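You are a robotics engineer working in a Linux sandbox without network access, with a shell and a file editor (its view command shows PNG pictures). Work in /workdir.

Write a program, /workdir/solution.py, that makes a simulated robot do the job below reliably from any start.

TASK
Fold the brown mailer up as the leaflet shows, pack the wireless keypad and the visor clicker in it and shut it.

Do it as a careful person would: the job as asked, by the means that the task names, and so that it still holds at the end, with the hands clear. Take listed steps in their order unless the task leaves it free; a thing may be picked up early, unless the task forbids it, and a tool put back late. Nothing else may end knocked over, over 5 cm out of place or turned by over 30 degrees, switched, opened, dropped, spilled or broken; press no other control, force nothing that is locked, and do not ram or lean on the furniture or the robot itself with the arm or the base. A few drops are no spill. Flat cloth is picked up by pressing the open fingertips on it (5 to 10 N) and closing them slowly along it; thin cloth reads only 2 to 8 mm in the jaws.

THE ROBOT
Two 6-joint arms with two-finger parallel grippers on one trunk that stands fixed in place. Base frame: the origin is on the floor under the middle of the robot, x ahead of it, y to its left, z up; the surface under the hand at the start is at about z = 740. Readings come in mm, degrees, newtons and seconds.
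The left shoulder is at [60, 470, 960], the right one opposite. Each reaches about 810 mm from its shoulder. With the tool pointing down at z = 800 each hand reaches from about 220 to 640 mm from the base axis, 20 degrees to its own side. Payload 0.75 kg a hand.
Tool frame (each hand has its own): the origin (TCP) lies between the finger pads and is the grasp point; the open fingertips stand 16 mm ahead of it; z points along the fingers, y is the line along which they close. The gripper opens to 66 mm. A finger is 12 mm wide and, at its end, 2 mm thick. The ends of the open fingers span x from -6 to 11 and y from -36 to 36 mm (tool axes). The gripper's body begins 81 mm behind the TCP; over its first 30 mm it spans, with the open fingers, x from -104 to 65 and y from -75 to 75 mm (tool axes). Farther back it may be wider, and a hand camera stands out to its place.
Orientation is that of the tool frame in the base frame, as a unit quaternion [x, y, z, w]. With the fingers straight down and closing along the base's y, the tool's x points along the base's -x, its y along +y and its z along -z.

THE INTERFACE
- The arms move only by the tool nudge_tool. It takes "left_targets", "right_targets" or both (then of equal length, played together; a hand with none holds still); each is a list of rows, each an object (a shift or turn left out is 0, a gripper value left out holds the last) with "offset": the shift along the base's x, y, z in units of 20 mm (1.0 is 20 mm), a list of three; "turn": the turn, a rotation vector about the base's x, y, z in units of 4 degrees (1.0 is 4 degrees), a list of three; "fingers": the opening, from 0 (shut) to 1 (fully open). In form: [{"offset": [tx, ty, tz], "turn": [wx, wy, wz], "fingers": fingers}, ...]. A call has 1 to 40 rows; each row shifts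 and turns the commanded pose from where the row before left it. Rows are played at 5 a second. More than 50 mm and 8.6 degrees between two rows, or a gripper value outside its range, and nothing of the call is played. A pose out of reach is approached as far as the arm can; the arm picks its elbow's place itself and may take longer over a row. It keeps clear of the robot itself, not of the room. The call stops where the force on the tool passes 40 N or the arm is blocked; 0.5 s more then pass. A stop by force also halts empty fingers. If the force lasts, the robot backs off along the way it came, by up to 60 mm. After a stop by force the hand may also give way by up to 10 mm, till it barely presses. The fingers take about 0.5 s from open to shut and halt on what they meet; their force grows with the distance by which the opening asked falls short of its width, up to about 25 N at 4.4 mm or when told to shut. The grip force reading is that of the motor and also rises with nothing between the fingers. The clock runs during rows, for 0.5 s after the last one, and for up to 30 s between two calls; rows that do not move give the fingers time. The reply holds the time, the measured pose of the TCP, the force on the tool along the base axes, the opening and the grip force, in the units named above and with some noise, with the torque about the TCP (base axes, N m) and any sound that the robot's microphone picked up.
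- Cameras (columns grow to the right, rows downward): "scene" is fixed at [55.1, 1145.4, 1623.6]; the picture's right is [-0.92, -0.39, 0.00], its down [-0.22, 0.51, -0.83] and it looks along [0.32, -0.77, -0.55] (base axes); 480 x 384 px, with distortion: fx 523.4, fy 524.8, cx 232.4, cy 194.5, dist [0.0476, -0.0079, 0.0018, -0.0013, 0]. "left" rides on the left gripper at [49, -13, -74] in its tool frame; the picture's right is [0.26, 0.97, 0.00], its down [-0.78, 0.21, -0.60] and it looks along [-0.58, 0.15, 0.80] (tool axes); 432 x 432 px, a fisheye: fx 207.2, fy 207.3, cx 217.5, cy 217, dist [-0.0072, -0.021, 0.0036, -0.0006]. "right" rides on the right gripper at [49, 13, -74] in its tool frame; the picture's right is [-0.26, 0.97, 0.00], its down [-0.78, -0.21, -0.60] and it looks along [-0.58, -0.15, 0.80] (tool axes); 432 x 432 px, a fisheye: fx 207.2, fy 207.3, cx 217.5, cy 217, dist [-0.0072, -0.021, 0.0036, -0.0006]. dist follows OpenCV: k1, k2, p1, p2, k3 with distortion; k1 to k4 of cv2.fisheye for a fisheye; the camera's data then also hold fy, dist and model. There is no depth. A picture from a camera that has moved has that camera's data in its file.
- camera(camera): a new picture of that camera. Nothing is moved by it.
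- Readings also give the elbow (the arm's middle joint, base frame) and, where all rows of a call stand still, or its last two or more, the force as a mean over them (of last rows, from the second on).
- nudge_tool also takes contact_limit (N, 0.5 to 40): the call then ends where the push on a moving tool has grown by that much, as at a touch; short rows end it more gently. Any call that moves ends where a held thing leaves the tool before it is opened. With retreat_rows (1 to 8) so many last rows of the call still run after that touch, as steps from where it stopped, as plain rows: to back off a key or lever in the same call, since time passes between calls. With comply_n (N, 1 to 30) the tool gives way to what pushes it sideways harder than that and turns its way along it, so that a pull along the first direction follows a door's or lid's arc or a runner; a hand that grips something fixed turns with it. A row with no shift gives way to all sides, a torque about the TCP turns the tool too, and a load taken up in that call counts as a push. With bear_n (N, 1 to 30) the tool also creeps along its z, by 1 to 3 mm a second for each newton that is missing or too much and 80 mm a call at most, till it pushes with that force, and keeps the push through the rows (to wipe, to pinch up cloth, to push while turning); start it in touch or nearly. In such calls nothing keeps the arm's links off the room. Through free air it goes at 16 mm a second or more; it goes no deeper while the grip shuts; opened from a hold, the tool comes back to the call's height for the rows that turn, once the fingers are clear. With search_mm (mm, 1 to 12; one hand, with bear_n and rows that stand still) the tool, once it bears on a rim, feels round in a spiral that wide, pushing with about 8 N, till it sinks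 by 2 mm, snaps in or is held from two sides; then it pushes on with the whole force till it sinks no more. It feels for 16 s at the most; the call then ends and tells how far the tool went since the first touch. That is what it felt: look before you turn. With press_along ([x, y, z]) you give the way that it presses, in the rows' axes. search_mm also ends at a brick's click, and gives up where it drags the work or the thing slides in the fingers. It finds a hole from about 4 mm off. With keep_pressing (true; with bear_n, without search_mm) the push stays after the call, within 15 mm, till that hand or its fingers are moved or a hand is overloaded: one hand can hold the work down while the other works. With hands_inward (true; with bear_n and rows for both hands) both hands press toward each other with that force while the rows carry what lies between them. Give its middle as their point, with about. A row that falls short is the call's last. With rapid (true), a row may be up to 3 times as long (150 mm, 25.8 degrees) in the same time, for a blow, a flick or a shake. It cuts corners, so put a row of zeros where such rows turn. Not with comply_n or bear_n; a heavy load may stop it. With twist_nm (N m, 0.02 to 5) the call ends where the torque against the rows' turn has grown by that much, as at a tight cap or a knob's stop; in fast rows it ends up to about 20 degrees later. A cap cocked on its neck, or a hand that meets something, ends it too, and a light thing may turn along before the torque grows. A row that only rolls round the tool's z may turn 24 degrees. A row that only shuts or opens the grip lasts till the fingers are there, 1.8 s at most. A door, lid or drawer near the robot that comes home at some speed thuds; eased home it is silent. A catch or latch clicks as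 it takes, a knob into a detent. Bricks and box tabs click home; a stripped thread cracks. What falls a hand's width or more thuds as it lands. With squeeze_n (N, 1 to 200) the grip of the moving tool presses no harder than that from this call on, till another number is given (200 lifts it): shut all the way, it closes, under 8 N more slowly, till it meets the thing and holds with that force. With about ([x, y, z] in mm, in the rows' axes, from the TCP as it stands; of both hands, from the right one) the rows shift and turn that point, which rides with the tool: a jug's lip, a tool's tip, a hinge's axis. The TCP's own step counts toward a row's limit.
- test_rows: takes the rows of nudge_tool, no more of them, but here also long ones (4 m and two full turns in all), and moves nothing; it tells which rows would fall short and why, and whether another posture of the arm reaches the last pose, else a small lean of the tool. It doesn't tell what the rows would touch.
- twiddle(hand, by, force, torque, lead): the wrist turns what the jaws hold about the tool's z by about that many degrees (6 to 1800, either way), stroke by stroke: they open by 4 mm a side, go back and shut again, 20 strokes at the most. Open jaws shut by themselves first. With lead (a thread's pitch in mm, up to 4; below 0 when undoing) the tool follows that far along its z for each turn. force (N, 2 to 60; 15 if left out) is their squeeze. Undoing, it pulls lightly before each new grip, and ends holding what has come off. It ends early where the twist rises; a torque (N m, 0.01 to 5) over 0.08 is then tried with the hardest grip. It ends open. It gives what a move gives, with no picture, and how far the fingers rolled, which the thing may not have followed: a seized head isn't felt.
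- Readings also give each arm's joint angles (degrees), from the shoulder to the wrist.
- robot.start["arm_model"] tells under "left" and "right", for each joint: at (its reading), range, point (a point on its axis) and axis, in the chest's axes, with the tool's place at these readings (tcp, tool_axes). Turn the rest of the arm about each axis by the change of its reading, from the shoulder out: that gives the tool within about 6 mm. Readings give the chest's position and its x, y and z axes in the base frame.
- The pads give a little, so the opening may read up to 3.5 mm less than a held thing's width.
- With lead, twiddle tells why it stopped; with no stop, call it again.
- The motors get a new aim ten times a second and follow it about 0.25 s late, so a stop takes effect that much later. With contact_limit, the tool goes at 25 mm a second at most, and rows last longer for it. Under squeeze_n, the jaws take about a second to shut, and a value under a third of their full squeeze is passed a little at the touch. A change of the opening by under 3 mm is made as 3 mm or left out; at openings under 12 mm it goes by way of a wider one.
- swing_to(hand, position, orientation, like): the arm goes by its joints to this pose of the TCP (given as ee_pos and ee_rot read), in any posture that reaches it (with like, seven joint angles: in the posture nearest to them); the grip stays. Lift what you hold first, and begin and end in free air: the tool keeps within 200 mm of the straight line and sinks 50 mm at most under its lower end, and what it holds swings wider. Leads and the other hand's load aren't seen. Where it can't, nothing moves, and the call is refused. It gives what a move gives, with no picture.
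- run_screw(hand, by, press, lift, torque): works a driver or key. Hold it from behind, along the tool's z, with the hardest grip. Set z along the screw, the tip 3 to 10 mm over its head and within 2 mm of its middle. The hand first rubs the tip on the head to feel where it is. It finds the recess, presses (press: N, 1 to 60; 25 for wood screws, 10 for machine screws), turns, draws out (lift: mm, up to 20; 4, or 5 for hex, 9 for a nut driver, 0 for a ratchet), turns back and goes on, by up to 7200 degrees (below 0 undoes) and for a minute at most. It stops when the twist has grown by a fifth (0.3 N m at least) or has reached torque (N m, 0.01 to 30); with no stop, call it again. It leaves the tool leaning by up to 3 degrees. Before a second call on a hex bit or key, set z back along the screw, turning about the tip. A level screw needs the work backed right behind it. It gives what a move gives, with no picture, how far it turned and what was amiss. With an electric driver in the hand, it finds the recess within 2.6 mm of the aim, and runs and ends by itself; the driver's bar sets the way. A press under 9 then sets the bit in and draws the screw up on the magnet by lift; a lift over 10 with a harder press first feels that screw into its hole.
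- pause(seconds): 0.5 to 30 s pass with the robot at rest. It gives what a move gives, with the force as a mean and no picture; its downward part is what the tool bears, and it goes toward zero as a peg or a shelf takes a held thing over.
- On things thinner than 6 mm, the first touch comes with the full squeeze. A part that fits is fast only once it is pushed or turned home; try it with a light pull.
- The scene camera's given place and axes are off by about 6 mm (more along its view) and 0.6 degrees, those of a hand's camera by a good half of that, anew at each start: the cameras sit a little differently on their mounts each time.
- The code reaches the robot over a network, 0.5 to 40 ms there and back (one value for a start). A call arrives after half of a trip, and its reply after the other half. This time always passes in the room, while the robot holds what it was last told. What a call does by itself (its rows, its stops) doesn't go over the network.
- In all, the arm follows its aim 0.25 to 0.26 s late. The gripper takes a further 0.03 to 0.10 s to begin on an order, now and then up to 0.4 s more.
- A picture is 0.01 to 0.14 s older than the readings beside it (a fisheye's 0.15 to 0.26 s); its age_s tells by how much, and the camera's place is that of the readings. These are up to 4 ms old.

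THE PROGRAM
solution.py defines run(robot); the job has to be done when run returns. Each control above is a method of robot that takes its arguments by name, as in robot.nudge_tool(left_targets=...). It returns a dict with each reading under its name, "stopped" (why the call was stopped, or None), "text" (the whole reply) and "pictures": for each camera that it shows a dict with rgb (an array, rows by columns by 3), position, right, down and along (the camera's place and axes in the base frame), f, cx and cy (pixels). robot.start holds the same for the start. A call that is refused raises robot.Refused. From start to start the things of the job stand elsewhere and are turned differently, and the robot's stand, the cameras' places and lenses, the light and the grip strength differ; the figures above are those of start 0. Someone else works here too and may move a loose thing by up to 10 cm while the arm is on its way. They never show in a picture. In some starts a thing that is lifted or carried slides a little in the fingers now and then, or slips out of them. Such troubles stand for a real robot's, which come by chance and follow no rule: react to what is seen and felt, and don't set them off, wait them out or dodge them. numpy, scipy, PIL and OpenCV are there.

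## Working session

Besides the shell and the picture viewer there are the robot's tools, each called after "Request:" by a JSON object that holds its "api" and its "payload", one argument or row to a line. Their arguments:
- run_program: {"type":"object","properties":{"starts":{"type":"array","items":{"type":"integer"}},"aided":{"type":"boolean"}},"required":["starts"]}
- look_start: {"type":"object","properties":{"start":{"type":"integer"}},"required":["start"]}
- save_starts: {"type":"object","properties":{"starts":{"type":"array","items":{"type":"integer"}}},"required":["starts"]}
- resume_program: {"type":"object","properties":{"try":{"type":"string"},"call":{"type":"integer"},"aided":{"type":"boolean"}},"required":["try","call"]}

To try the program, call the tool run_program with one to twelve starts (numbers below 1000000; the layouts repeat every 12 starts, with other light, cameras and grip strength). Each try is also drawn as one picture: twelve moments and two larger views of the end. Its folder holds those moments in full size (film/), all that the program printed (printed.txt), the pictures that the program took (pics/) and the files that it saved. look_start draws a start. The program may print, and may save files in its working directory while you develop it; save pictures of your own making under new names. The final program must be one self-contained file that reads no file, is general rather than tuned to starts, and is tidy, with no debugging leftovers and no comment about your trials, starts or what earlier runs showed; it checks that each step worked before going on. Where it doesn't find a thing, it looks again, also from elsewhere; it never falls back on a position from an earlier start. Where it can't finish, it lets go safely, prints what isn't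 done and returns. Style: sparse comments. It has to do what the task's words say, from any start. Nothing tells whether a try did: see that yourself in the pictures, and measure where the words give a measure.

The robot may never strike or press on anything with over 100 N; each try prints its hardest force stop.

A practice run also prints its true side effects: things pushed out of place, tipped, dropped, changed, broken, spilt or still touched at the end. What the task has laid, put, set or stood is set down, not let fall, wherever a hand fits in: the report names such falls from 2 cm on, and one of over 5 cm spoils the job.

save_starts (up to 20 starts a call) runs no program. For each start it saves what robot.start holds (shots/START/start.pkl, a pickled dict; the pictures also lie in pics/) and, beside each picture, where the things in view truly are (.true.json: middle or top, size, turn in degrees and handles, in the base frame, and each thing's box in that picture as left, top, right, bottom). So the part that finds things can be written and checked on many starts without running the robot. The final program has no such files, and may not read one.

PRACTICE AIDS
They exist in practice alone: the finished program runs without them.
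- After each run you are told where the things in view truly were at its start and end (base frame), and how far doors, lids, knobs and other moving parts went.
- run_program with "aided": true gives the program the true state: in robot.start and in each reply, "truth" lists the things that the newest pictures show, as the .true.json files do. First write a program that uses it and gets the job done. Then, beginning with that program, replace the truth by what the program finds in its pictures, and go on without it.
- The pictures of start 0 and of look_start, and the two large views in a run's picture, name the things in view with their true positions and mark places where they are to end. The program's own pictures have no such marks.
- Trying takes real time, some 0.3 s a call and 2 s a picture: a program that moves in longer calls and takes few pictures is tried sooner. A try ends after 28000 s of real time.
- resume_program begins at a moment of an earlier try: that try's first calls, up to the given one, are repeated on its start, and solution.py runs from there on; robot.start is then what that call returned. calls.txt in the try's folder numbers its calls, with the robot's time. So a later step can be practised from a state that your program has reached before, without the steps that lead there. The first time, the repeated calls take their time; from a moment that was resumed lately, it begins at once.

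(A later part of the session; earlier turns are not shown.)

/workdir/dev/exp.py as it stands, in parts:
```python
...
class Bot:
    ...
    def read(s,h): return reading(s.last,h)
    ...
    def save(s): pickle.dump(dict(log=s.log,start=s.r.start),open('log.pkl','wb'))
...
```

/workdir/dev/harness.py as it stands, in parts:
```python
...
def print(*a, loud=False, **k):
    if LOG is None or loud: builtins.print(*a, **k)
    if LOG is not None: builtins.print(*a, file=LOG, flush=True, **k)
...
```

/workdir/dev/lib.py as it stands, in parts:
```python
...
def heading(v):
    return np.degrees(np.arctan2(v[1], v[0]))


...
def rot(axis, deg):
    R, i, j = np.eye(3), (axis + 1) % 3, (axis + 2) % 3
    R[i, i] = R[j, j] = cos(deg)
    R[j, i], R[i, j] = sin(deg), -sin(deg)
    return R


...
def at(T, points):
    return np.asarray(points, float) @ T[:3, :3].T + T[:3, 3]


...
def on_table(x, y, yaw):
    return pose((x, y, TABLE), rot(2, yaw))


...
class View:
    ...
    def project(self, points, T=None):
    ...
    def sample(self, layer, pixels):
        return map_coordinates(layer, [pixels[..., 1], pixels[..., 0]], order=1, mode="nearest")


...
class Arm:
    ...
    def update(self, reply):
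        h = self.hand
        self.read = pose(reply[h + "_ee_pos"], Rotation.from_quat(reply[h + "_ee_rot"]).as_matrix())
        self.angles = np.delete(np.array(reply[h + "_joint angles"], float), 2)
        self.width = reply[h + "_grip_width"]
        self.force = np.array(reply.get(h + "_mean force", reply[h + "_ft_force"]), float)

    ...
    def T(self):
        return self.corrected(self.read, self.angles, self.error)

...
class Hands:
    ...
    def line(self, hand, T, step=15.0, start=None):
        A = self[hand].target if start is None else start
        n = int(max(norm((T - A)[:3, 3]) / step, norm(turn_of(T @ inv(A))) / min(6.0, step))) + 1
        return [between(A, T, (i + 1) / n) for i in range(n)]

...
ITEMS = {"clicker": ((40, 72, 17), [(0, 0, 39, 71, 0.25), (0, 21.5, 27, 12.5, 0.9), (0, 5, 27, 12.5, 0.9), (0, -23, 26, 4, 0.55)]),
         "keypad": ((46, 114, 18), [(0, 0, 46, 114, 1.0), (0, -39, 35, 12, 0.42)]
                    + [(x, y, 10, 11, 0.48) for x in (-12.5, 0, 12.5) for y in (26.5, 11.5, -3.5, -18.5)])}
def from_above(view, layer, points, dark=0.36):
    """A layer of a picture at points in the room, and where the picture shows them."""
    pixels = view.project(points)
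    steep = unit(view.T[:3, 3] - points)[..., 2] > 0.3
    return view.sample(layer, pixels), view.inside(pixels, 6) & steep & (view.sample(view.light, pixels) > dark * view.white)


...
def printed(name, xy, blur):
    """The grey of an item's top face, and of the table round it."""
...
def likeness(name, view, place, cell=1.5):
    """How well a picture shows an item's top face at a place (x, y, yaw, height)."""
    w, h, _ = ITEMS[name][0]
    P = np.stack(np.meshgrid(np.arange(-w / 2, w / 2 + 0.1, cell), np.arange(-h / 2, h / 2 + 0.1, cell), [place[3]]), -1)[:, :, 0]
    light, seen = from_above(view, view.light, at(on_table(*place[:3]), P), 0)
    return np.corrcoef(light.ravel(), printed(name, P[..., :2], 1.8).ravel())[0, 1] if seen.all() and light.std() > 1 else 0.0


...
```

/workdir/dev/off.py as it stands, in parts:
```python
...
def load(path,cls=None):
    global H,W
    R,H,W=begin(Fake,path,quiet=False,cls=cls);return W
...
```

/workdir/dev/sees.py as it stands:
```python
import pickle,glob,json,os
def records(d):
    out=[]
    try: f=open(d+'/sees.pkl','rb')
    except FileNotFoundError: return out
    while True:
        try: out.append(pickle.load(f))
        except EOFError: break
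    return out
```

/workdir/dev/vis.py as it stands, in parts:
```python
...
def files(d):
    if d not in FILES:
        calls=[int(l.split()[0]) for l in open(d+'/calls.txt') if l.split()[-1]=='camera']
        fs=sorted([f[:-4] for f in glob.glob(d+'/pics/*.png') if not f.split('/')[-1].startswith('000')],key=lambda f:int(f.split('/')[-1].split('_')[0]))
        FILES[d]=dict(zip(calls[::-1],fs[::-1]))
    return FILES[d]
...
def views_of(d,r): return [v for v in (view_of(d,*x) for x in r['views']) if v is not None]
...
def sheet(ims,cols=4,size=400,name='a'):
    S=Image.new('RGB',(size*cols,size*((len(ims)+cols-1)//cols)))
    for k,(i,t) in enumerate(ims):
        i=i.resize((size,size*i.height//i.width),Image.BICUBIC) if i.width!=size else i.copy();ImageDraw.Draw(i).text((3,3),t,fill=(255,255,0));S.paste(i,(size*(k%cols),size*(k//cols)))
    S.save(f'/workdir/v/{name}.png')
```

```bash
cd /workdir && cat dev/vis.py dev/vt.py dev/ed.py dev/lg.py dev/off.py; ls dev; ls runs | tail -30
```

```text
import sys;sys.path.insert(0,'/workdir/dev')
exec(open('/workdir/dev/lib.py').read())
from sees import *
from PIL import Image,ImageDraw
import time
np.set_printoptions(precision=1, suppress=True, linewidth=200)
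def ABBR(k): return k.replace('left ', 'L').replace('right ', 'R').replace('front ear', 'fe').replace('back ear', 'be')
FILES={}
def files(d):
    if d not in FILES:
        calls=[int(l.split()[0]) for l in open(d+'/calls.txt') if l.split()[-1]=='camera']
        fs=sorted([f[:-4] for f in glob.glob(d+'/pics/*.png') if not f.split('/')[-1].startswith('000')],key=lambda f:int(f.split('/')[-1].split('_')[0]))
        FILES[d]=dict(zip(calls[::-1],fs[::-1]))
    return FILES[d]
def view_of(d,cam,n,T):
    f=files(d).get(n)
    if f is None or not f.endswith(cam): return None
    p=json.load(open(f+'.json'));p['rgb']=np.array(Image.open(f+'.png').convert('RGB'));v=View(p);v.T=T;v.camera=cam;v.n=n;return v
def views_of(d,r): return [v for v in (view_of(d,*x) for x in r['views']) if v is not None]
def draw(v,frames,col=(0,255,0),im=None,k=1):
    im=im or Image.fromarray(v.rgb).resize((v.rgb.shape[1]*k,v.rgb.shape[0]*k),Image.BICUBIC);D=ImageDraw.Draw(im)
    if frames:
        idx=np.arange(len(RIM_PANEL));P=rim_now(frames,idx,np.zeros(len(idx)));eye=v.T[:3,3];far=norm(P-eye,axis=1)
        t,_=cast(frames,eye,unit(P-eye),-1.0)
        for x,y in ((v.project(P)[t>far-4]+.5)*k-.5): D.point((x,y),fill=col)
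    return im
def sheet(ims,cols=4,size=400,name='a'):
    S=Image.new('RGB',(size*cols,size*((len(ims)+cols-1)//cols)))
    for k,(i,t) in enumerate(ims):
        i=i.resize((size,size*i.height//i.width),Image.BICUBIC) if i.width!=size else i.copy();ImageDraw.Draw(i).text((3,3),t,fill=(255,255,0));S.paste(i,(size*(k%cols),size*(k//cols)))
    S.save(f'/workdir/v/{name}.png')
# offline tracker test: vt.py glob [tagregex]
exec(open('/workdir/dev/vis.py').read())
import re
def world(d):
    f=sorted(glob.glob(d+'/m/*.pkl'),key=lambda f:int(f.split('/')[-1][:-4]))[-1];C=pickle.load(open(f,'rb'))
    return C['world']['table'],[(ROUND_LEAFLET,C['obstacles']['leaflet'])]
def vec(M,a): return np.array([*M[:2,3],heading(M[:,0])]+[a.get(n,0.) for n in CREASES])
def prepare(d,r,table,things):
    V=views_of(d,r)
    for v in V: weigh(v,table,things)
    return V
def spreads(free): return np.array([5,5,2.5]+[18. if n in free else 3. for n in CREASES])
if __name__=='__main__':
  for d in sorted(glob.glob('runs/'+sys.argv[1])):
    table,things=world(d);print('==',d)
    for r in records(d):
        if r['free']==() or not re.search(sys.argv[2] if len(sys.argv)>2 else '.',r['tag']): continue
        t=time.time();V=prepare(d,r,table,things);t1=time.time();prior=vec(r['M'],r['angles']);x,share=fit_mailer(V,prior,spreads(r['free']))
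        true=vec(r['trueM'],{**r['stale'],**r['true']});e=x-true
        bad={ABBR(n):f"{x[3+k]:.0f}/{true[3+k]:.0f}" for k,n in enumerate(CREASES) if n in r['true'] and abs(e[3+k])>5}
        print(r['n'],r['tag'],e[:3],f'{share:.2f}',bad or '',f'{t1-t:.1f} {time.time()-t1:.1f}s')

def edit(f,*pairs):
    s=open('/workdir/src/'+f).read()
    for a,b in pairs:
        assert s.count(a)==1,(f,a,s.count(a))
        s=s.replace(a,b)
    open('/workdir/src/'+f,'w').write(s)
def cut(f,start,end,new):
    s=open('/workdir/src/'+f).read();i=s.index(start);j=s.index(end,i) if end else len(s)
    open('/workdir/src/'+f,'w').write(s[:i]+new+s[j:])
import sys,glob,re
# usage: lg.py run [starts|all] [regex] : show logs
run=int(sys.argv[1]);st=sys.argv[2] if len(sys.argv)>2 else 'all';pat=sys.argv[3] if len(sys.argv)>3 else '.'
for d in sorted(glob.glob(f'/workdir/runs/{run:03d}_start*'),key=lambda d:int(d.split('start')[1])%12):
    n=d.split('start')[1]
    if st!='all' and n not in st.split(','): continue
    try: L=[l.rstrip() for l in open(d+'/log.txt') if re.search(pat,l)]
    except FileNotFoundError: continue
    L=[re.sub(r'np\.\w+\(([^)]*)\)',r'\1',l) for l in L]
    print(f'== {n} (L{int(n)%12})',*( ['; '.join(l.strip() for l in L)] if pat!='.' else ['\n'+'\n'.join(L)]))
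import sys;sys.path.insert(0,'/workdir/dev')
exec(open('/workdir/dev/lib.py').read());exec(open('/workdir/dev/harness.py').read())
class Fake:
    start=pickle.load(open('/workdir/shots/55/start.pkl','rb'));Refused=Exception
H=Hands(Fake);W=Folder(H);W.M=on_table(370,-25,-90)
for h in HANDS: H[h].goal=PARK.copy()
def put(h,T,opening=0):
    H[h].goal=H[h].solve(W.placed(T),3);H[h].opening=opening;assert H[h].goal is not None
def detail(h,steps,opening=0,touch=()):
    room=W.room(h)
    for T,st in steps:
        q=H[h].solve(W.placed(T),3)
        if q is None: print(st,'unreachable',H[h].postures(W.placed(T))[:1]);continue
        P=arm_parts(H[h],q,opening);F=W.frames(**st)
        g={n:(gap_to(P[:2],at(F[n],CARD_POINTS[n])),gap_to(P[2:],at(F[n],CARD_POINTS[n]))) for n in PANELS}
        print({ABBR(k):round(v) for k,v in st.items()},'room %.0f'%room(P),'q',q.round(),' '.join(f'{ABBR(n)}:{a:.0f}/{b:.0f}' for n,(a,b) in g.items() if min(a,b)<14))
def rank(h,options,plan,opening=0,touch=(),n=8):
    room=W.room(h);r=sorted([(W.rate(h,plan(o),opening,touch,room),i,o) for i,o in enumerate(options)],key=lambda t:(-t[0],t[1]))
    print(h,' '.join(f'{o}:{g:.0f}' for g,i,o in r[:n]));return r[0][2]
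from itertools import product
from scipy.optimize import differential_evolution as de
W.M=on_table(378,-25,-90)
def hold_pose(x,y,t,hd,ro,z=3.): return tip_against(np.array([x,y,z]),-UP,lean(t,hd,ro))
def design(bounds,make,holder='left',it=20,pop=8,cost=lambda v:0,cap=16):
    """make(v) -> (holder pose, holder touch, [(steps, opening, touch)...])"""
    h=OTHER[holder]
    def score(v,show=False):
        T,ht,strokes=make(v);H[h].goal=PARK;g=30
        if T is not None:
            states=[(T,st) for steps,_,_ in strokes for _,st in steps]
            g=W.rate(holder,states,0,ht)
            if show: detail(holder,[states[0],states[-1]])
            if g<-50: return 100
            put(holder,T)
        else: H[holder].goal=PARK
        for steps,w,touch in strokes:
            g=min(g,W.rate(h,steps,w,touch))
            if show: detail(h,steps,w)
        return -max(min(g,cap+.1*(g-cap)),-90)+cost(v)
    r=de(score,bounds,maxiter=it,popsize=pop,seed=1,polish=False,tol=0);print('best',r.x.round(),round(-r.fun,1));score(r.x,True);return r.x
def load(path,cls=None):
    global H,W
    R,H,W=begin(Fake,path,quiet=False,cls=cls);return W
def here(h,opening=None):
    detail(h,[(W.planned(H[h].target),{})],H[h].opening if opening is None else opening)
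__pycache__
base.py
cal1.py
cal19.pkl
cal2.py
cal55.pkl
dry.py
e1.py
e10.py
e11.py
e12.py
e2.py
e3.py
e4.py
e5.py
e5_walls.py
e6.py
e7.py
e8.py
e9.py
ed.py
exp.py
fit0.py
fk.py
fr1.py
g1.py
g2.py
harness.py
harness_old.py
keys.py
kin.py
lg.py
lib.py
map.py
mk.py
off.py
pp.py
ps.py
r1.py
r2.py
s2.py
sd.py
sees.py
sheet.py
st.py
sv.py
t1.py
t10.py
t11.py
t12.py
t13.py
t2.py
t3.py
t4.py
t5.py
t6.py
t7.py
t8.py
t9.py
top.py
vis.py
vt.py
x.py
055_start16
055_start17
055_start18
055_start19
055_start20
055_start21
055_start22
055_start23
056_start12
057_start12
058_start12
059_start12
060_start12
061_start12
062_start12
063_start12
064_start12
065_start12
066_start72
066_start73
066_start74
066_start75
066_start76
066_start77
066_start78
066_start79
066_start80
066_start81
066_start82
066_start83
```

```bash
cd /workdir && cat src/a_geom.py | sed -n 1,194p; python3 dev/lg.py 066 80 | tail -40
```

```text
import re
from itertools import product

import cv2
import numpy as np
from numpy.linalg import inv, norm
from scipy.ndimage import gaussian_filter, map_coordinates
from scipy.optimize import least_squares, minimize
from scipy.spatial import ConvexHull
from scipy.spatial.transform import Rotation

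TABLE = 740.0
HANDS = ("left", "right")
SIDE = {"left": -1, "right": 1}
OTHER = {"left": "right", "right": "left"}
UP = np.array([0.0, 0.0, 1.0])


class Trouble(Exception):
    """A step that could not be done."""


# ---------------------------------------------------------------- geometry

def pose(p=(0, 0, 0), R=np.eye(3)):
    T = np.eye(4)
    T[:3, :3], T[:3, 3] = R, p
    return T


def unit(v):
    v = np.asarray(v, float)
    return v / (norm(v, axis=-1, keepdims=True) + 1e-12)


def sin(deg):
    return np.sin(np.radians(deg))


def cos(deg):
    return np.cos(np.radians(deg))


def heading(v):
    return np.degrees(np.arctan2(v[1], v[0]))


def wrap(deg):
    return (deg + 180) % 360 - 180


def rot(axis, deg):
    R, i, j = np.eye(3), (axis + 1) % 3, (axis + 2) % 3
    R[i, i] = R[j, j] = cos(deg)
    R[j, i], R[i, j] = sin(deg), -sin(deg)
    return R


def turn(vector):
    return cv2.Rodrigues(np.radians(np.asarray(vector, float)))[0]


def turn_of(R):
    return Rotation.from_matrix(R[:3, :3]).as_rotvec(degrees=True)


def aim(z, y):
    z, y = unit(z), np.asarray(y, float)
    y = unit(y - z * (y @ z))
    return np.array([np.cross(y, z), y, z]).T


def at(T, points):
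    return np.asarray(points, float) @ T[:3, :3].T + T[:3, 3]


def small(x):
    return pose(x[:3], turn(x[3:6]))


def on_table(x, y, yaw):
    return pose((x, y, TABLE), rot(2, yaw))


def shifted(T, v):
    return pose(T[:3, 3] + v, T[:3, :3])


def between(A, B, t):
    R = turn(t * turn_of(B[:3, :3] @ A[:3, :3].T)) @ A[:3, :3]
    return pose(A[:3, 3] + t * (B[:3, 3] - A[:3, 3]), R)


DOWN = aim((0, 0, -1), (0, 1, 0))


# -------------------------------------------------------------- kinematics

Q_LOW = np.array([-175.0, -104, 2, -175, -105, -175])
Q_HIGH = np.array([175.0, 70, 178, 175, 126, 175])
FLANGE = aim((1, 0, 0), (0, 1, 0))
UPPER_ARM = np.hypot(60, 300)


def shoulder(hand):
    return np.array([60.0, -470.0 * SIDE[hand], 960.0])


def chain(hand, q):
    """The tool's pose, and a point and the axis of each joint."""
    s, p, R = SIDE[hand], shoulder(hand), np.eye(3)
    links = ((2, s, q[0], (0, 0, 0)), (1, 1, q[1], (60, 0, 300)), (1, 1, q[2] - 90, (200, 0, 0)),
             (0, s, q[3], (100, 0, 0)), (1, 1, q[4], (105, 0, 0)), (0, s, q[5], (95, 0, 0)))
    points, axes = [], []
    for axis, sign, angle, link in links:
        points.append(p)
        axes.append(sign * R[:, axis])
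        R = R @ rot(axis, sign * angle)
        p = p + R @ link
    return pose(p, R @ FLANGE), np.array(points), np.array(axes)


def forward(hand, q):
    return chain(hand, q)[0]


def postures(hand, T):
    """Both wrist postures that give this pose, whatever the joints' ranges."""
    s, w = SIDE[hand], T[:3, 3] - 200 * T[:3, 2] - shoulder(hand)
    r, d = np.hypot(w[0], w[1]), norm(w)
    if not 20 < d < UPPER_ARM + 299.9:
        return []
    lean = 90 - heading((r, w[2])) - np.degrees(np.arccos((UPPER_ARM ** 2 + d * d - 9e4) / (2 * UPPER_ARM * d)))
    q2 = lean - heading((300, 60))
    dip = heading((r - UPPER_ARM * sin(lean), UPPER_ARM * cos(lean) - w[2]))
    R = (rot(2, heading(w)) @ rot(1, dip)).T @ T[:3, :3] @ FLANGE.T
    bend = np.degrees(np.arccos(np.clip(R[0, 0], -1, 1)))
    return [np.array([s * heading(w), q2, dip + 90 - q2, s * heading((-k * R[2, 0], k * R[1, 0])), k * bend,
                      s * heading((k * R[0, 2], k * R[0, 1]))]) for k in (1, -1)]


# ----------------------------------------------------------------- cameras

class View:
    """One picture with its lens and its place."""

    def __init__(self, picture):
        self.rgb = np.asarray(picture["rgb"])
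        self.lens = picture
        self.fisheye = picture.get("model") == "fisheye"
        self.dist = np.array(picture.get("dist", np.zeros(5)), float)
        self.focus = np.array([picture["f"], picture.get("fy", picture["f"])])
        self.centre = np.array([picture["cx"], picture["cy"]])
        u, _, v = np.linalg.svd(np.array([picture["right"], picture["down"], picture["along"]], float).T)
        self.given = pose(picture["position"], u @ v)
        self.T = self.given
        self.smooth = gaussian_filter(self.rgb.astype(np.float32), (0.6, 0.6, 0))
        self.light = self.smooth.mean(2)
        self.white = np.percentile(self.light, 85)
        self.warm = (self.smooth[..., 0] - self.smooth[..., 2]) / (3 * self.light + 0.1 * self.white)
        self.neutral = np.clip(np.percentile(self.warm[self.light > 0.5 * self.white], 25), -0.04, 0.06)

    def project(self, points, T=None):
        T = self.T if T is None else T
        Q, d = (np.asarray(points, float) - T[:3, 3]) @ T[:3, :3], self.dist
        if self.fisheye:
            r = np.hypot(Q[..., 0], Q[..., 1]) + 1e-9
            a = np.minimum(np.arctan2(r, Q[..., 2]), 1.7)
            b = a * a
            xy = Q[..., :2] * (a * (1 + b * (d[0] + b * (d[1] + b * (d[2] + b * d[3])))) / r)[..., None]
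        else:
            x, y = np.moveaxis(np.clip(Q[..., :2] / np.maximum(Q[..., 2:], 1), -1.2, 1.2), -1, 0)
            b = x * x + y * y
            k = 1 + b * (d[0] + b * (d[1] + b * d[4]))
            xy = np.stack([x * k + 2 * d[2] * x * y + d[3] * (b + 2 * x * x),
                           y * k + d[2] * (b + 2 * y * y) + 2 * d[3] * x * y], -1)
        return xy * self.focus + self.centre

    def rays(self, pixels, T=None):
        T = self.T if T is None else T
        want = (np.asarray(pixels, float) - self.centre) / self.focus
        xy = want.copy()
        for _ in range(7):
            r = norm(xy, axis=-1, keepdims=True) + 1e-9
            D = np.concatenate([xy * np.sin(r) / r, np.cos(r)] if self.fisheye else [xy, np.ones_like(r)], -1)
            xy += want - (self.project(100 * D, np.eye(4)) - self.centre) / self.focus
        return unit(D) @ T[:3, :3].T

    def inside(self, pixels, border=3):
        ok = np.all((pixels > border) & (pixels < np.array(self.light.shape[::-1]) - 1 - border), -1)
        return ok & (norm(pixels - self.centre, axis=-1) < 218 - border) if self.fisheye else ok

    def sample(self, layer, pixels):
        return map_coordinates(layer, [pixels[..., 1], pixels[..., 0]], order=1, mode="nearest")
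item keypad [294.4 -68.1  95. ] [0.43, 0.47]
[1103] see_inside:  | saw  0.69 OFF Rinner=106/86
item keypad [294.2  66.9  85.5] [0.41, 0.46]
item keypad [ 268.4 -188.4   29.8] [0.52, 0.46]
item keypad [ 571.9  415.3 -177.8] [0.51, 0.44]
Trying to pack the keypad: the keypad is not to be seen
   ^ at 1133 ['pack', 'put_in', 'whereabouts']
[1136] failed:  | r tip [566.5  93.8 327.2] aim [568.   95.8 328.2] F [1.  5.2 1. ] w 65.5
[1139] recover:  | saw  0.78
[1147] recover:  | saw  0.75 OFF Rinner=107/86
[1151] see_inside:  | saw  0.74 OFF Rinner=107/86 Rtop=80/93
item keypad [318.5  67.8  91.1] [0.42, 0.47]
[1156] see_inside:  | saw  0.67 OFF Rinner=107/86 Rtop=80/93 Louter=96/90
item keypad [294.3  66.2  88.9] [0.42, 0.45]
[1161] see_inside:  | saw  0.70 OFF Rinner=107/86 Rtop=80/93
item keypad [294.5 -67.1  93. ] [0.43, 0.47]
[1166] see_inside:  | saw  0.70 OFF Rinner=107/86 Rtop=79/93
item keypad [294.6  66.9  84.8] [0.41, 0.47]
item keypad [ 268.4 -188.6   29.6] [0.55, 0.45]
item keypad [ 572.4  414.7 -178.1] [0.42, 0.5]
Trying to pack the keypad: the keypad is not to be seen
   ^ at 1196 ['pack', 'put_in', 'whereabouts']
[1199] failed:  | r tip [564.5  94.5 327.2] aim [567.6  97.3 328.2] F [1.7 8.  3.7] w 65.5
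[1202] recover:  | saw  0.77
[1210] recover:  | saw  0.74 OFF Rinner=108/86 Rtop=78/93
  CORRECTED
[1214] see_inside:  | saw  0.73
item keypad [317.9  68.4  90. ] [0.41, 0.46]
[1219] see_inside:  | saw  0.66 OFF Louter=98/90
item keypad [293.2  68.   80.9] [0.42, 0.45]
[1224] see_inside:  | saw  0.70
item keypad [307.8 -66.8 -79.9] [0.47, 0.47]
[1229] see_inside:  | saw  0.67
item keypad [294.9  67.   86.1] [0.41, 0.47]
item keypad [ 268.4 -188.3   29.8] [0.55, 0.46]
item keypad [ 571.8  412.6 -178.5] [0.42, 0.52]
Trying to pack the keypad: the keypad is not to be seen
   ^ at 1259 ['pack', 'put_in', 'whereabouts']
[1262] failed:  | r tip [564.9  95.  325. ] aim [568.2  96.  328.2] F [ 0.2  1.2 -2. ] w 65.5
FAILED step 10 pack the keypad at call 1262 t 1782
```

```bash
cd /workdir && cat dev/sees.py; python3 dev/lg.py 066 80 'item|pack|aside' | cut -c1-1800; cat > /tmp/a.py <<'E'
exec(open('/workdir/dev/vis.py').read())
ims=[]
for d in sorted(glob.glob('/workdir/runs/066_start*')):
    for r in records(d):
        if r['tag']=='see_inside' and 'wireless keypad' in r['items']:
            print(d[-2:],r['n'],{k:(v['centre'],v['yaw'],v['call']) for k,v in r['items'].items()})
E
python3 /tmp/a.py | head -20
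```

```text
import pickle,glob,json,os
def records(d):
    out=[]
    try: f=open(d+'/sees.pkl','rb')
    except FileNotFoundError: return out
    while True:
        try: out.append(pickle.load(f))
        except EOFError: break
    return out
== 80 (L8) item clicker [471.1 490.9  -8.9] [0.94, 0.61]; item keypad [ 423.7 -108.6 -138.5] [0.85, 0.56]; item clicker [470.9 491.3 -10.1] [0.93, 0.64]; item keypad [ 423.1 -108.6 -138.9] [0.9, 0.51]; item keypad [ 424.7 -108.1 -138.7] [0.83, 0.46]; aside keypad (266, -188, 30) (0, 0, 0); item clicker [470.8 491.3  -9.9] [0.93, 0.64]; item keypad [ 398.9 -168.6 -211.9] [0.34, 0.29]; item clicker [470.6 491.4 -10. ] [0.93, 0.63]; item keypad [ 395.8 -127.4 -184.6] [0.45, 0.33]; item clicker [470.6 491.4 -10. ] [0.93, 0.63]; item keypad [ 358.8 -192.7   -2.3] [0.1, 0.29]; item clicker [471.1 490.5  -8.5] [0.95, 0.69]; item clicker [344.3  23.6 180.1] [0.93, 0.73]; packed clicker -28.28916823202503 10.098617644284104; item clicker [ 306.    23.6 -177.1] [0.86, 0.91]; packed clicker -27.95872506447518 -28.3478835584105; item keypad [ 268.2 -188.9   30.2] [0.68, 0.38]; item keypad [ 268.3 -188.3   29.5] [0.57, 0.46]; item keypad [ 571.6  411.9 -179.3] [0.43, 0.48]; Trying to pack the keypad: the keypad is not to be seen; ^ at 944 ['pack', 'put_in', 'pick', 'whereabouts']; item keypad [318.6  68.6  89.4] [0.42, 0.47]; item keypad [294.6  66.2  88.5] [0.45, 0.43]; item keypad [294.2 -68.9  96.6] [0.43, 0.47]; item keypad [294.5  67.2  84.5] [0.41, 0.46]; item keypad [ 268.4 -188.2   29.7] [0.56, 0.43]; item keypad [ 572.1  415.5 -177.9] [0.5, 0.42]; Trying to pack the keypad: the keypad is not to be seen; ^ at 1007 ['pack', 'put_in', 'whereabouts']; item keypad [318.8  68.2  90.7] [0.42, 0.47]; item keypad [293.6  66.7  88.2] [0.42, 0.45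]; item keypad [294.  -69.1  97.1] [0.42, 0.47]; item keypad [294.8  66.7  85.1] [0.41, 0.46]; item keypad [ 268.5 -188.6   29.5] [0.54, 0.47]; item keypad [ 571.6  413.1 -178.5] [0.43, 0.53]; Trying to pack the keypad: the keypad is not to be
72 1079 {'wireless keypad': ([541.0, -345.0, 749.0], 0.0, 1079), 'visor clicker': ([343.0, 27.0, 751.0], -179.0, 1079)}
72 1091 {'wireless keypad': ([541.0, -345.0, 749.0], 0.0, 1091), 'visor clicker': ([309.0, 27.0, 751.0], 179.0, 1091)}
72 1122 {'wireless keypad': ([357.0, -17.0, 752.0], 0.0, 1122), 'visor clicker': ([305.0, 27.0, 751.0], 179.0, 1122)}
73 1327 {'wireless keypad': ([246.0, -273.0, 749.0], 178.0, 1327), 'visor clicker': ([400.0, -7.0, 751.0], 178.0, 1327)}
73 1341 {'wireless keypad': ([246.0, -273.0, 749.0], 178.0, 1341), 'visor clicker': ([366.0, -6.0, 751.0], 177.0, 1341)}
73 1393 {'wireless keypad': ([412.0, -45.0, 752.0], -3.0, 1393), 'visor clicker': ([364.0, -6.0, 751.0], 177.0, 1393)}
74 908 {'wireless keypad': ([343.0, -309.0, 749.0], 60.0, 908), 'visor clicker': ([403.0, -6.0, 751.0], 178.0, 908)}
74 919 {'wireless keypad': ([343.0, -309.0, 749.0], 60.0, 919), 'visor clicker': ([370.0, -6.0, 751.0], 177.0, 919)}
74 954 {'wireless keypad': ([418.0, -40.0, 752.0], -2.0, 954), 'visor clicker': ([370.0, -6.0, 751.0], 177.0, 954)}
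76 789 {'wireless keypad': ([553.0, -252.0, 749.0], 0.0, 789), 'visor clicker': ([344.0, 29.0, 751.0], 180.0, 789)}
76 802 {'wireless keypad': ([553.0, -252.0, 749.0], 0.0, 802), 'visor clicker': ([305.0, 31.0, 751.0], -180.0, 802)}
76 837 {'wireless keypad': ([359.0, -11.0, 752.0], 0.0, 837), 'visor clicker': ([305.0, 31.0, 751.0], -180.0, 837)}
77 1003 {'wireless keypad': ([557.0, -239.0, 749.0], 0.0, 1003), 'visor clicker': ([350.0, 26.0, 751.0], 180.0, 1003)}
77 1016 {'wireless keypad': ([557.0, -239.0, 749.0], 0.0, 1016), 'visor clicker': ([317.0, 26.0, 751.0], 179.0, 1016)}
77 1047 {'wireless keypad': ([366.0, -15.0, 752.0], 0.0, 1047), 'visor clicker': ([317.0, 26.0, 751.0], 179.0, 1047)}
80 898 {'wireless keypad': ([268.0, -191.0, 749.0], 30.0, 898), 'visor clicker': ([347.0, 21.0, 751.0], -180.0, 898)}
80 910 {'wireless keypad': ([268.0, -191.0, 749.0], 30.0, 910), 'visor clicker': ([308.0, 21.0, 751.0], -178.0, 910)}
80 962 {'wireless keypad': ([268.0, -191.0, 749.0], 30.0, 962), 'visor clicker': ([308.0, 21.0, 751.0], -178.0, 962)}
80 967 {'wireless keypad': ([268.0, -191.0, 749.0], 30.0, 967), 'visor clicker': ([308.0, 21.0, 751.0], -178.0, 967)}
80 972 {'wireless keypad': ([268.0, -191.0, 749.0], 30.0, 972), 'visor clicker': ([308.0, 21.0, 751.0], -178.0, 972)}
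```

```bash
cd /workdir && cat > /tmp/a.py <<'E'
exec(open('/workdir/dev/vis.py').read())
d='/workdir/runs/066_start80'
F=files(d)
ks=[k for k in sorted(F) if 912<k<945]
print(ks)
ims=[(Image.open(F[k]+'.png').convert('RGB'),f'{k} '+F[k].split('_')[-1]) for k in ks if not F[k].endswith('scene')]
sheet(ims[:12],4,400)
E
python3 /tmp/a.py
```

```text
[916, 920, 921, 923, 924, 926, 927, 929, 930, 934, 935, 937, 938, 940, 941, 943, 944]
```

View /workdir/v/a.png

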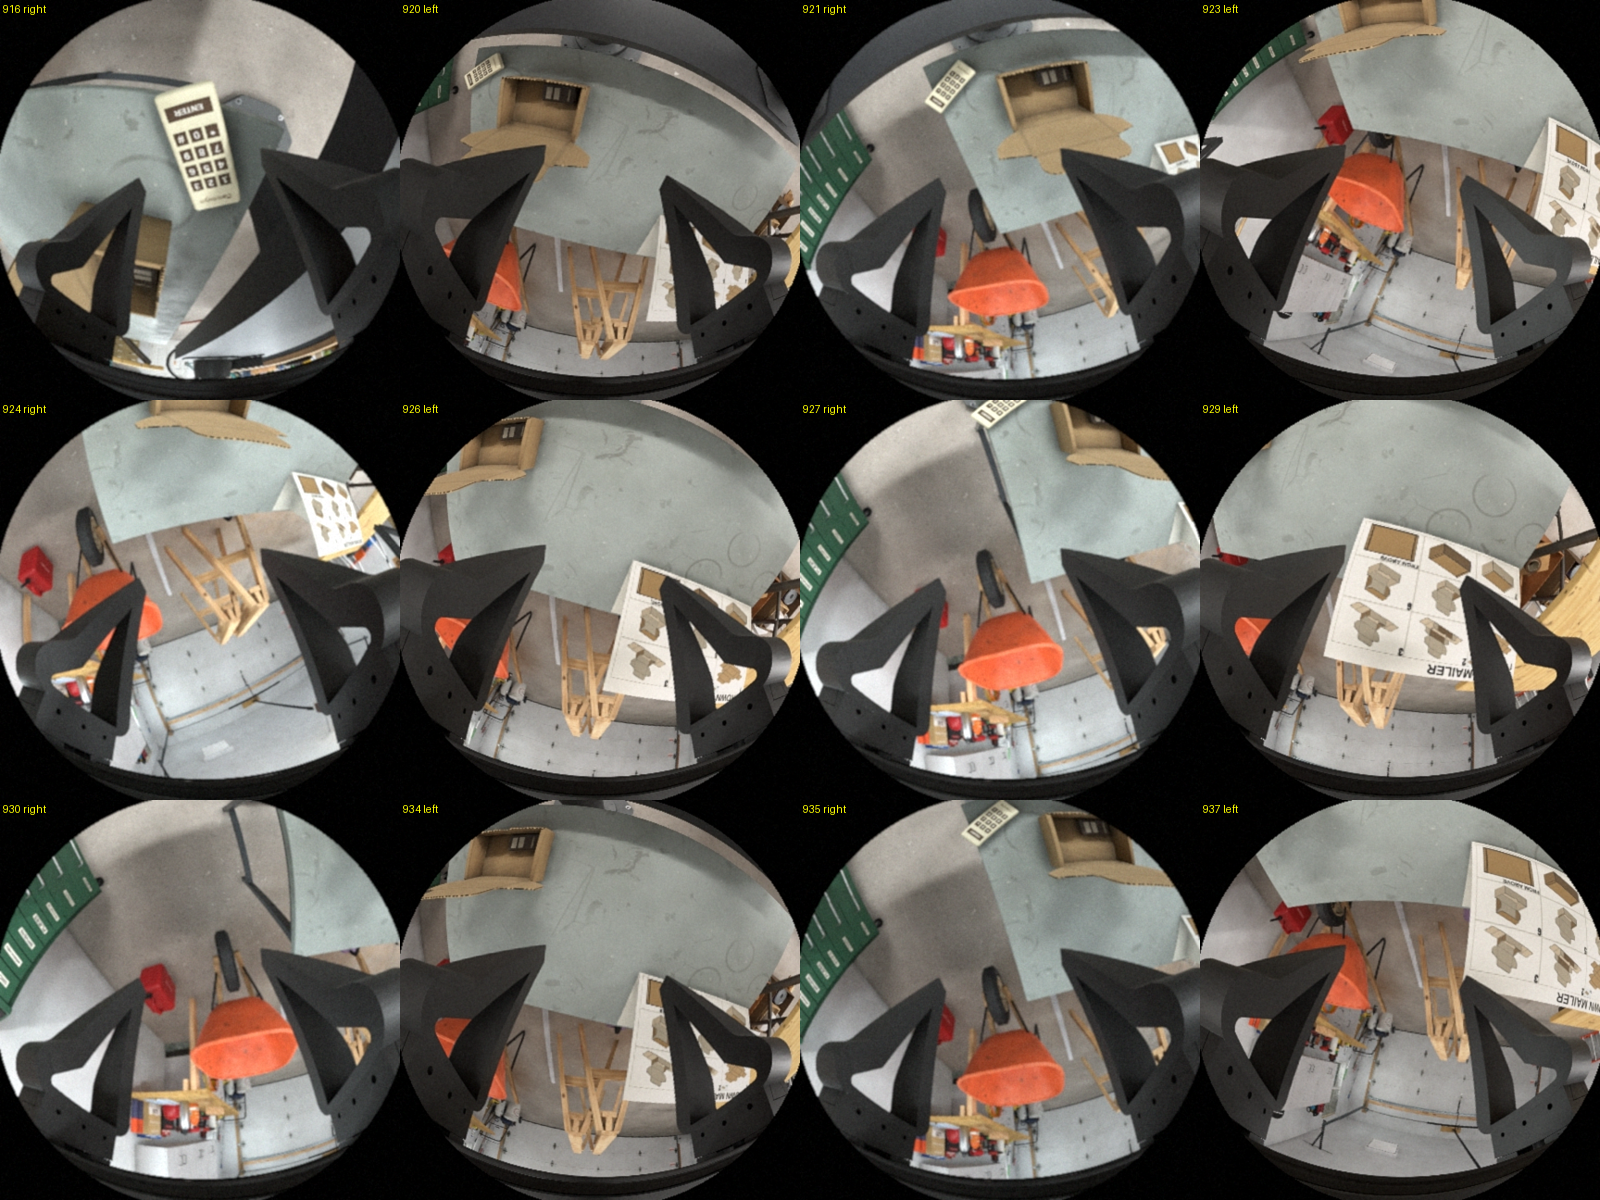

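```bash
cd /workdir && cat > /tmp/a.py <<'E'
exec(open('/workdir/dev/vis.py').read())
ims=[];data=[]
for d in sorted(glob.glob('/workdir/runs/066_start*')):
    for r in records(d):
        if r['tag'] in('see_inside','put_in','pack'):
          for name,full in (('keypad','wireless keypad'),('clicker','visor clicker')):
            t=r['items'].get(full)
            if not t or t['call']<r['n']-4: continue
            P=r['G']@on_table(*t['centre'][:2],t['yaw']);z=t['centre'][2]-740+ITEMS[name][0][2]/2
            for v in views_of(d,r):
                if v.camera=='scene': continue
                dist=norm(v.T[:3,3]-P[:3,3])
                x0=np.array([*P[:2,3],heading(P[:,0])])
                if likeness(name,v,(*x0,z))==0: continue
                f=minimize(lambda x:-likeness(name,v,(*x,z)),x0,method='Nelder-Mead',options={"initial_simplex": x0 + 3 * np.tri(4, 3, -1), "xatol": 0.2, "fatol": 0.002})
                if -f.fun>0.6: data.append((name,d[-2:],r['n'],v,f.x,z,dist,-f.fun))
pickle.dump(data,open('/tmp/items.pkl','wb'))
for name in ITEMS:
    D=sorted([x for x in data if x[0]==name],key=lambda x:x[6])
    print(name,[(x[1],round(x[6]),round(x[7],2)) for x in D])
    w,h,_=ITEMS[name][0]
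    for _,s,n,v,x,z,dist,sc in D[:6]:
        Q=np.stack(np.meshgrid(np.arange(-30,30,.2),np.arange(62,-62,-.2),[z]),-1)[:,:,0]
        L=v.sample(v.light,v.project(at(on_table(*x),Q)))
        im=Image.fromarray(np.uint8(np.clip(L/np.percentile(L,98)*255,0,255))).convert('RGB');Dr=ImageDraw.Draw(im)
        for yy in range(-60,61,10): Dr.line([(0,(62-yy)*5),(8,(62-yy)*5)],fill=(255,0,0));Dr.text((9,(62-yy)*5-5),str(yy),fill=(255,0,0))
        for xx in range(-20,21,10): Dr.line([((xx+30)*5,0),((xx+30)*5,8)],fill=(255,0,0))
        ims.append((im,f'      {s} {dist:.0f} {sc:.2f}'))
S=Image.new('RGB',(300*6,620*2))
for k,(i,t) in enumerate(ims): ImageDraw.Draw(i).text((3,13),t,fill=(255,255,0));S.paste(i,(300*(k%6),620*(k//6)))
S.save('v/a.png')
E
python3 /tmp/a.py
```

```text
clicker [('74', 189, np.float64(0.81)), ('74', 193, np.float64(0.89)), ('73', 193, np.float64(0.82)), ('83', 194, np.float64(0.76)), ('72', 195, np.float64(0.75)), ('76', 195, np.float64(0.74)), ('80', 196, np.float64(0.74)), ('73', 196, np.float64(0.87)), ('74', 196, np.float64(0.94)), ('81', 197, np.float64(0.76)), ('76', 199, np.float64(0.91)), ('80', 199, np.float64(0.91)), ('72', 199, np.float64(0.83)), ('83', 199, np.float64(0.91)), ('74', 201, np.float64(0.9)), ('73', 201, np.float64(0.94)), ('74', 201, np.float64(0.62)), ('77', 201, np.float64(0.78)), ('72', 202, np.float64(0.93)), ('81', 204, np.float64(0.89)), ('80', 205, np.float64(0.93)), ('83', 205, np.float64(0.91)), ('83', 205, np.float64(0.76)), ('72', 205, np.float64(0.68)), ('76', 206, np.float64(0.93)), ('77', 207, np.float64(0.92)), ('73', 207, np.float64(0.8)), ('81', 208, np.float64(0.92)), ('81', 210, np.float64(0.79)), ('77', 211, np.float64(0.89)), ('77', 212, np.float64(0.86)), ('76', 212, np.float64(0.76)), ('80', 217, np.float64(0.87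)), ('80', 218, np.float64(0.87)), ('80', 219, np.float64(0.89)), ('80', 219, np.float64(0.88)), ('80', 219, np.float64(0.87)), ('80', 219, np.float64(0.89)), ('80', 220, np.float64(0.89)), ('80', 220, np.float64(0.89)), ('80', 220, np.float64(0.89)), ('80', 221, np.float64(0.88)), ('80', 232, np.float64(0.91)), ('80', 232, np.float64(0.91)), ('80', 233, np.float64(0.91)), ('80', 233, np.float64(0.91)), ('80', 233, np.float64(0.91)), ('74', 375, np.float64(0.73)), ('74', 376, np.float64(0.75)), ('83', 379, np.float64(0.67)), ('77', 389, np.float64(0.78)), ('77', 390, np.float64(0.67)), ('80', 415, np.float64(0.89)), ('80', 416, np.float64(0.88)), ('80', 416, np.float64(0.87)), ('80', 417, np.float64(0.88)), ('74', 418, np.float64(0.87)), ('80', 418, np.float64(0.88)), ('80', 419, np.float64(0.86)), ('74', 420, np.float64(0.76)), ('83', 420, np.float64(0.9)), ('73', 420, np.float64(0.83)), ('81', 422, np.float64(0.91)), ('73', 422, np.float64(0.64)), ('72', 424, np.float64(0.79)), ('74', 424, np.float64(0.9)), ('80', 426, np.float64(0.84)), ('83', 426, np.float64(0.87)), ('77', 427, np.float64(0.89)), ('73', 427, np.float64(0.85)), ('76', 429, np.float64(0.91)), ('72', 429, np.float64(0.87)), ('81', 430, np.float64(0.89)), ('77', 433, np.float64(0.86)), ('76', 434, np.float64(0.87))]
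keypad [('72', 205, np.float64(0.66)), ('83', 207, np.float64(0.6)), ('73', 209, np.float64(0.61)), ('76', 212, np.float64(0.64)), ('81', 212, np.float64(0.66)), ('74', 288, np.float64(0.84)), ('74', 289, np.float64(0.83)), ('74', 289, np.float64(0.84)), ('73', 292, np.float64(0.82)), ('73', 292, np.float64(0.83)), ('73', 292, np.float64(0.83)), ('80', 300, np.float64(0.65)), ('80', 301, np.float64(0.64)), ('80', 301, np.float64(0.63)), ('80', 301, np.float64(0.64)), ('80', 302, np.float64(0.65)), ('80', 303, np.float64(0.61)), ('80', 303, np.float64(0.62)), ('80', 304, np.float64(0.62)), ('74', 392, np.float64(0.74)), ('73', 413, np.float64(0.66)), ('83', 417, np.float64(0.87)), ('83', 417, np.float64(0.87)), ('83', 417, np.float64(0.86)), ('72', 420, np.float64(0.62)), ('81', 422, np.float64(0.62)), ('76', 426, np.float64(0.87)), ('76', 427, np.float64(0.87)), ('77', 427, np.float64(0.82)), ('76', 427, np.float64(0.86)), ('77', 427, np.float64(0.83)), ('77', 428, np.float64(0.81))]
```

View /workdir/v/a.png

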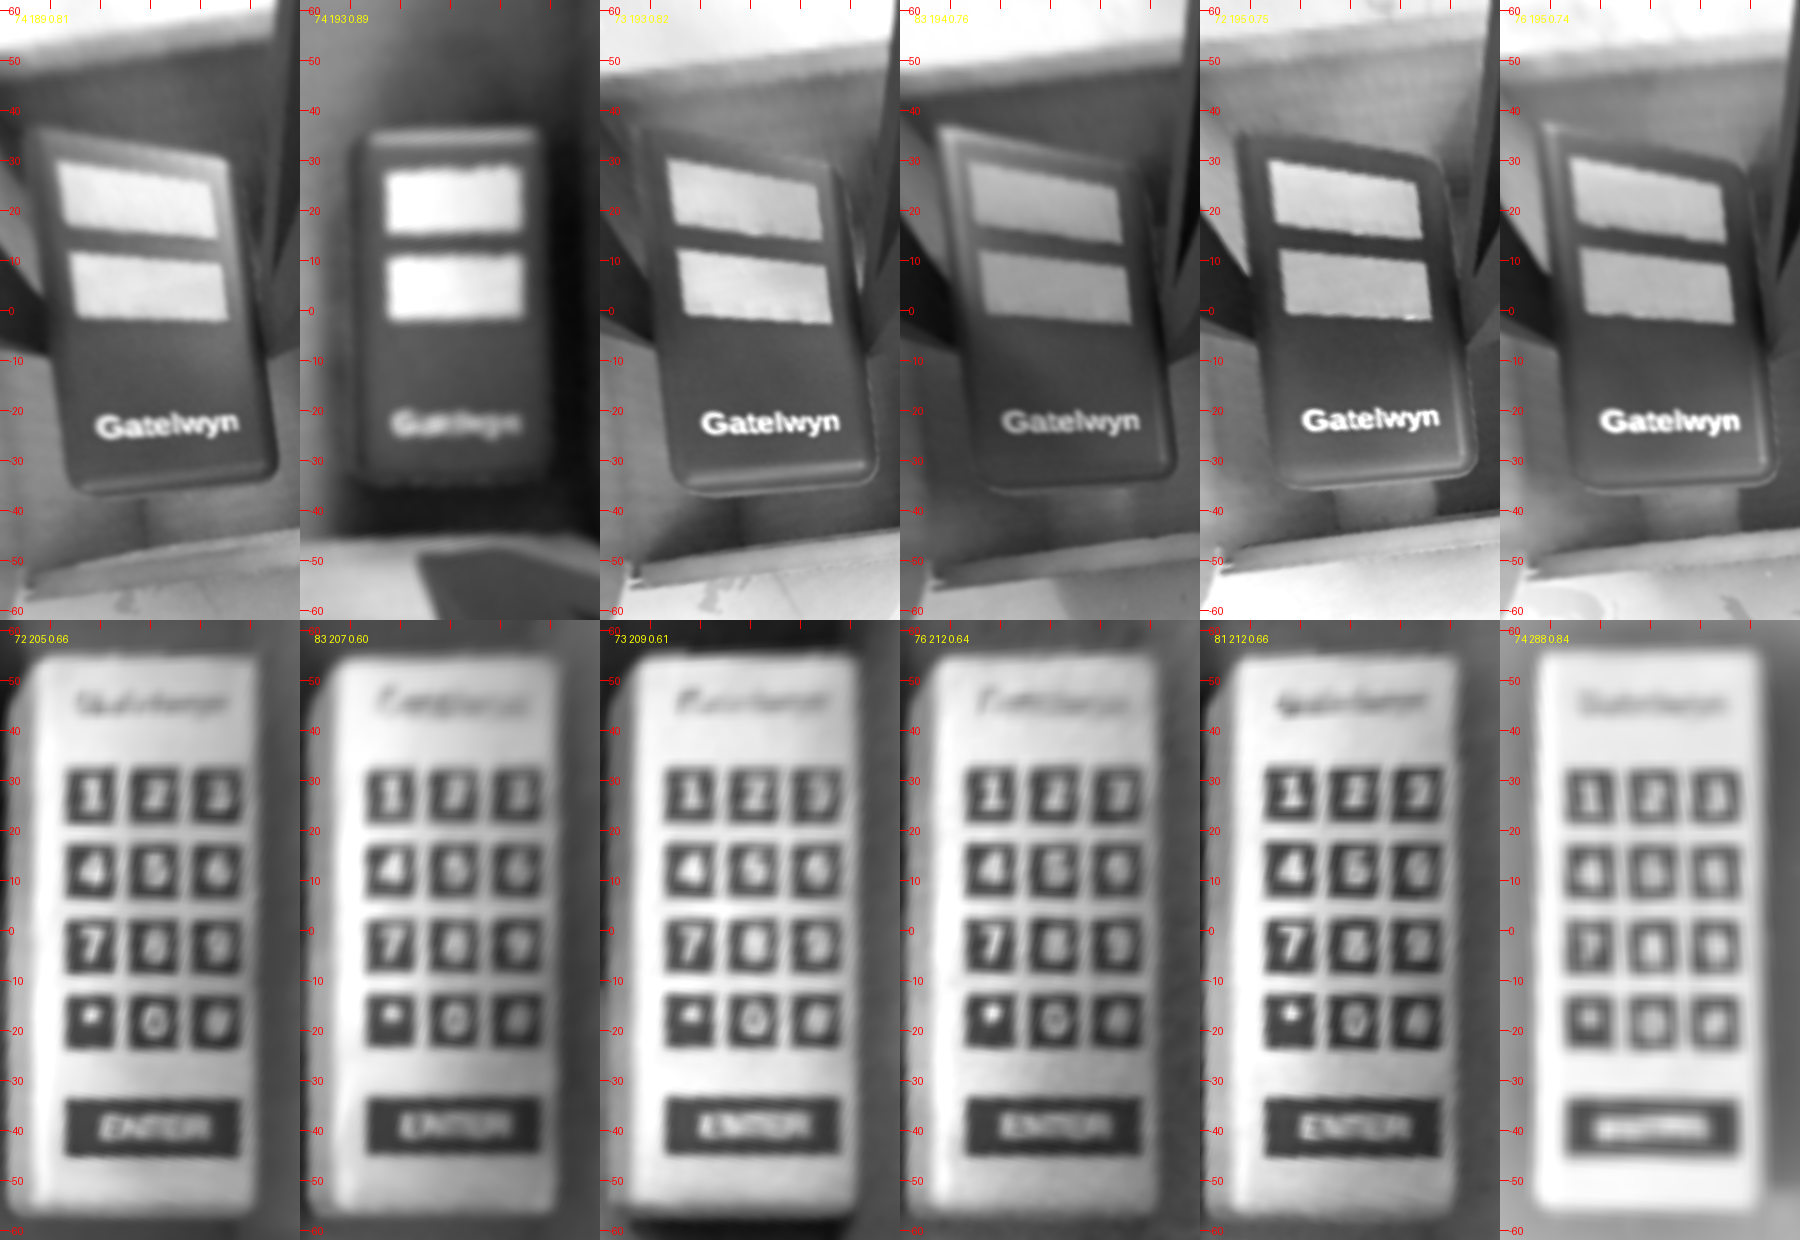

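```bash
cd /workdir && cat > /tmp/a.py <<'E'
exec(open('/workdir/dev/vis.py').read())
data=pickle.load(open('/tmp/items.pkl','rb'))
old=likeness;OLD=dict(ITEMS)
KEYS=[(x, y) for x in (-12.5, 0, 12.5) for y in (26.7, 11.7, -3.3, -18.3)]
NEW={"clicker":OLD['clicker'],"keypad":((46,114,18),[(0,0,46,114,1.0),(0,45.5,30,5,0.75),(0,-39,35,12,0.22),(0,-39,22,5.5,0.7)]+[(x,y,w,h,t) for x,y in KEYS for w,h,t in ((10,11,.22),(4.5,6.5,.75))])}
def mk(sig,hp,inset,blur=1.5):
    def f(name, view, place, cell=1.5):
        w, h, _ = ITEMS[name][0]
        P = np.stack(np.meshgrid(np.arange(-w / 2+inset, w / 2-inset + 0.1, cell), np.arange(-h / 2+inset, h / 2-inset + 0.1, cell), [place[3]]), -1)[:, :, 0]
        light, seen = from_above(view, view.light, at(on_table(*place[:3]), P), 0)
        a,b=[gaussian_filter(x,sig/cell)/(gaussian_filter(x,hp/cell) if hp else 1) for x in (light+5,printed(name,P[...,:2],blur))]
        return np.corrcoef(a.ravel(),b.ravel())[0,1] if seen.all() and light.std()>1 else 0.
    return f
rng=np.random.default_rng(0)
def ev(f,tag):
    out=[]
    for name in ITEMS:
        D=[x for x in data if x[0]==name][::1 if name=='keypad' else 3];s=[];fl=[]
        for _,st,n,v,x,z,dist,sc in D:
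            opt=lambda x0:-minimize(lambda x:-f(name,v,(*x,z)),x0,method='Nelder-Mead',options={"initial_simplex": x0 + 3 * np.tri(4, 3, -1), "xatol": 0.3, "fatol": 0.004}).fun
            s.append(opt(x))
            c=[x+np.r_[rot(2,rng.uniform(0,360))[:2,0]*rng.uniform(70,200),rng.uniform(0,360)] for _ in range(150)]
            fl.append(opt(max(c,key=lambda x:f(name,v,(*x,z)))))
        out.append(f'{name} true {np.percentile(s,[0,10,50])*100} false {np.percentile(fl,[50,90,100])*100}')
    print(tag,*out,flush=True)
ev(old,'old')
ITEMS.update(NEW)
ev(old,'new')
for a in ((1,0,0),(1,14,0),(1,14,2),(1.3,20,1)): ev(mk(*a),a)
E
timeout 550 python3 /tmp/a.py
```

```text
old clicker true [74.8 80.8 88.9] false [58.  61.5 65.6] keypad true [60.2 61.6 70. ] false [43.6 48.9 53.7]
new clicker true [74.8 80.8 88.9] false [56.3 64.1 68.8] keypad true [59.1 63.2 71. ] false [39.7 48.9 49.7]
(1, 0, 0) clicker true [76.2 83.2 90. ] false [58.5 64.7 67.5] keypad true [58.2 58.9 70.1] false [43.9 48.9 52.8]
(1, 14, 0) clicker true [74.  77.7 84.9] false [48.5 58.  60.2] keypad true [68.5 72.4 81.5] false [31.9 38.4 45.2]
(1, 14, 2) clicker true [80.4 86.1 91.6] false [49.9 58.1 66.7] keypad true [71.7 77.7 86.3] false [32.  42.1 45.6]
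(1.3, 20, 1) clicker true [80.6 85.6 91.1] false [54.7 62.9 67.9] keypad true [68.4 71.9 81.8] false [38.5 43.2 46.6]
```

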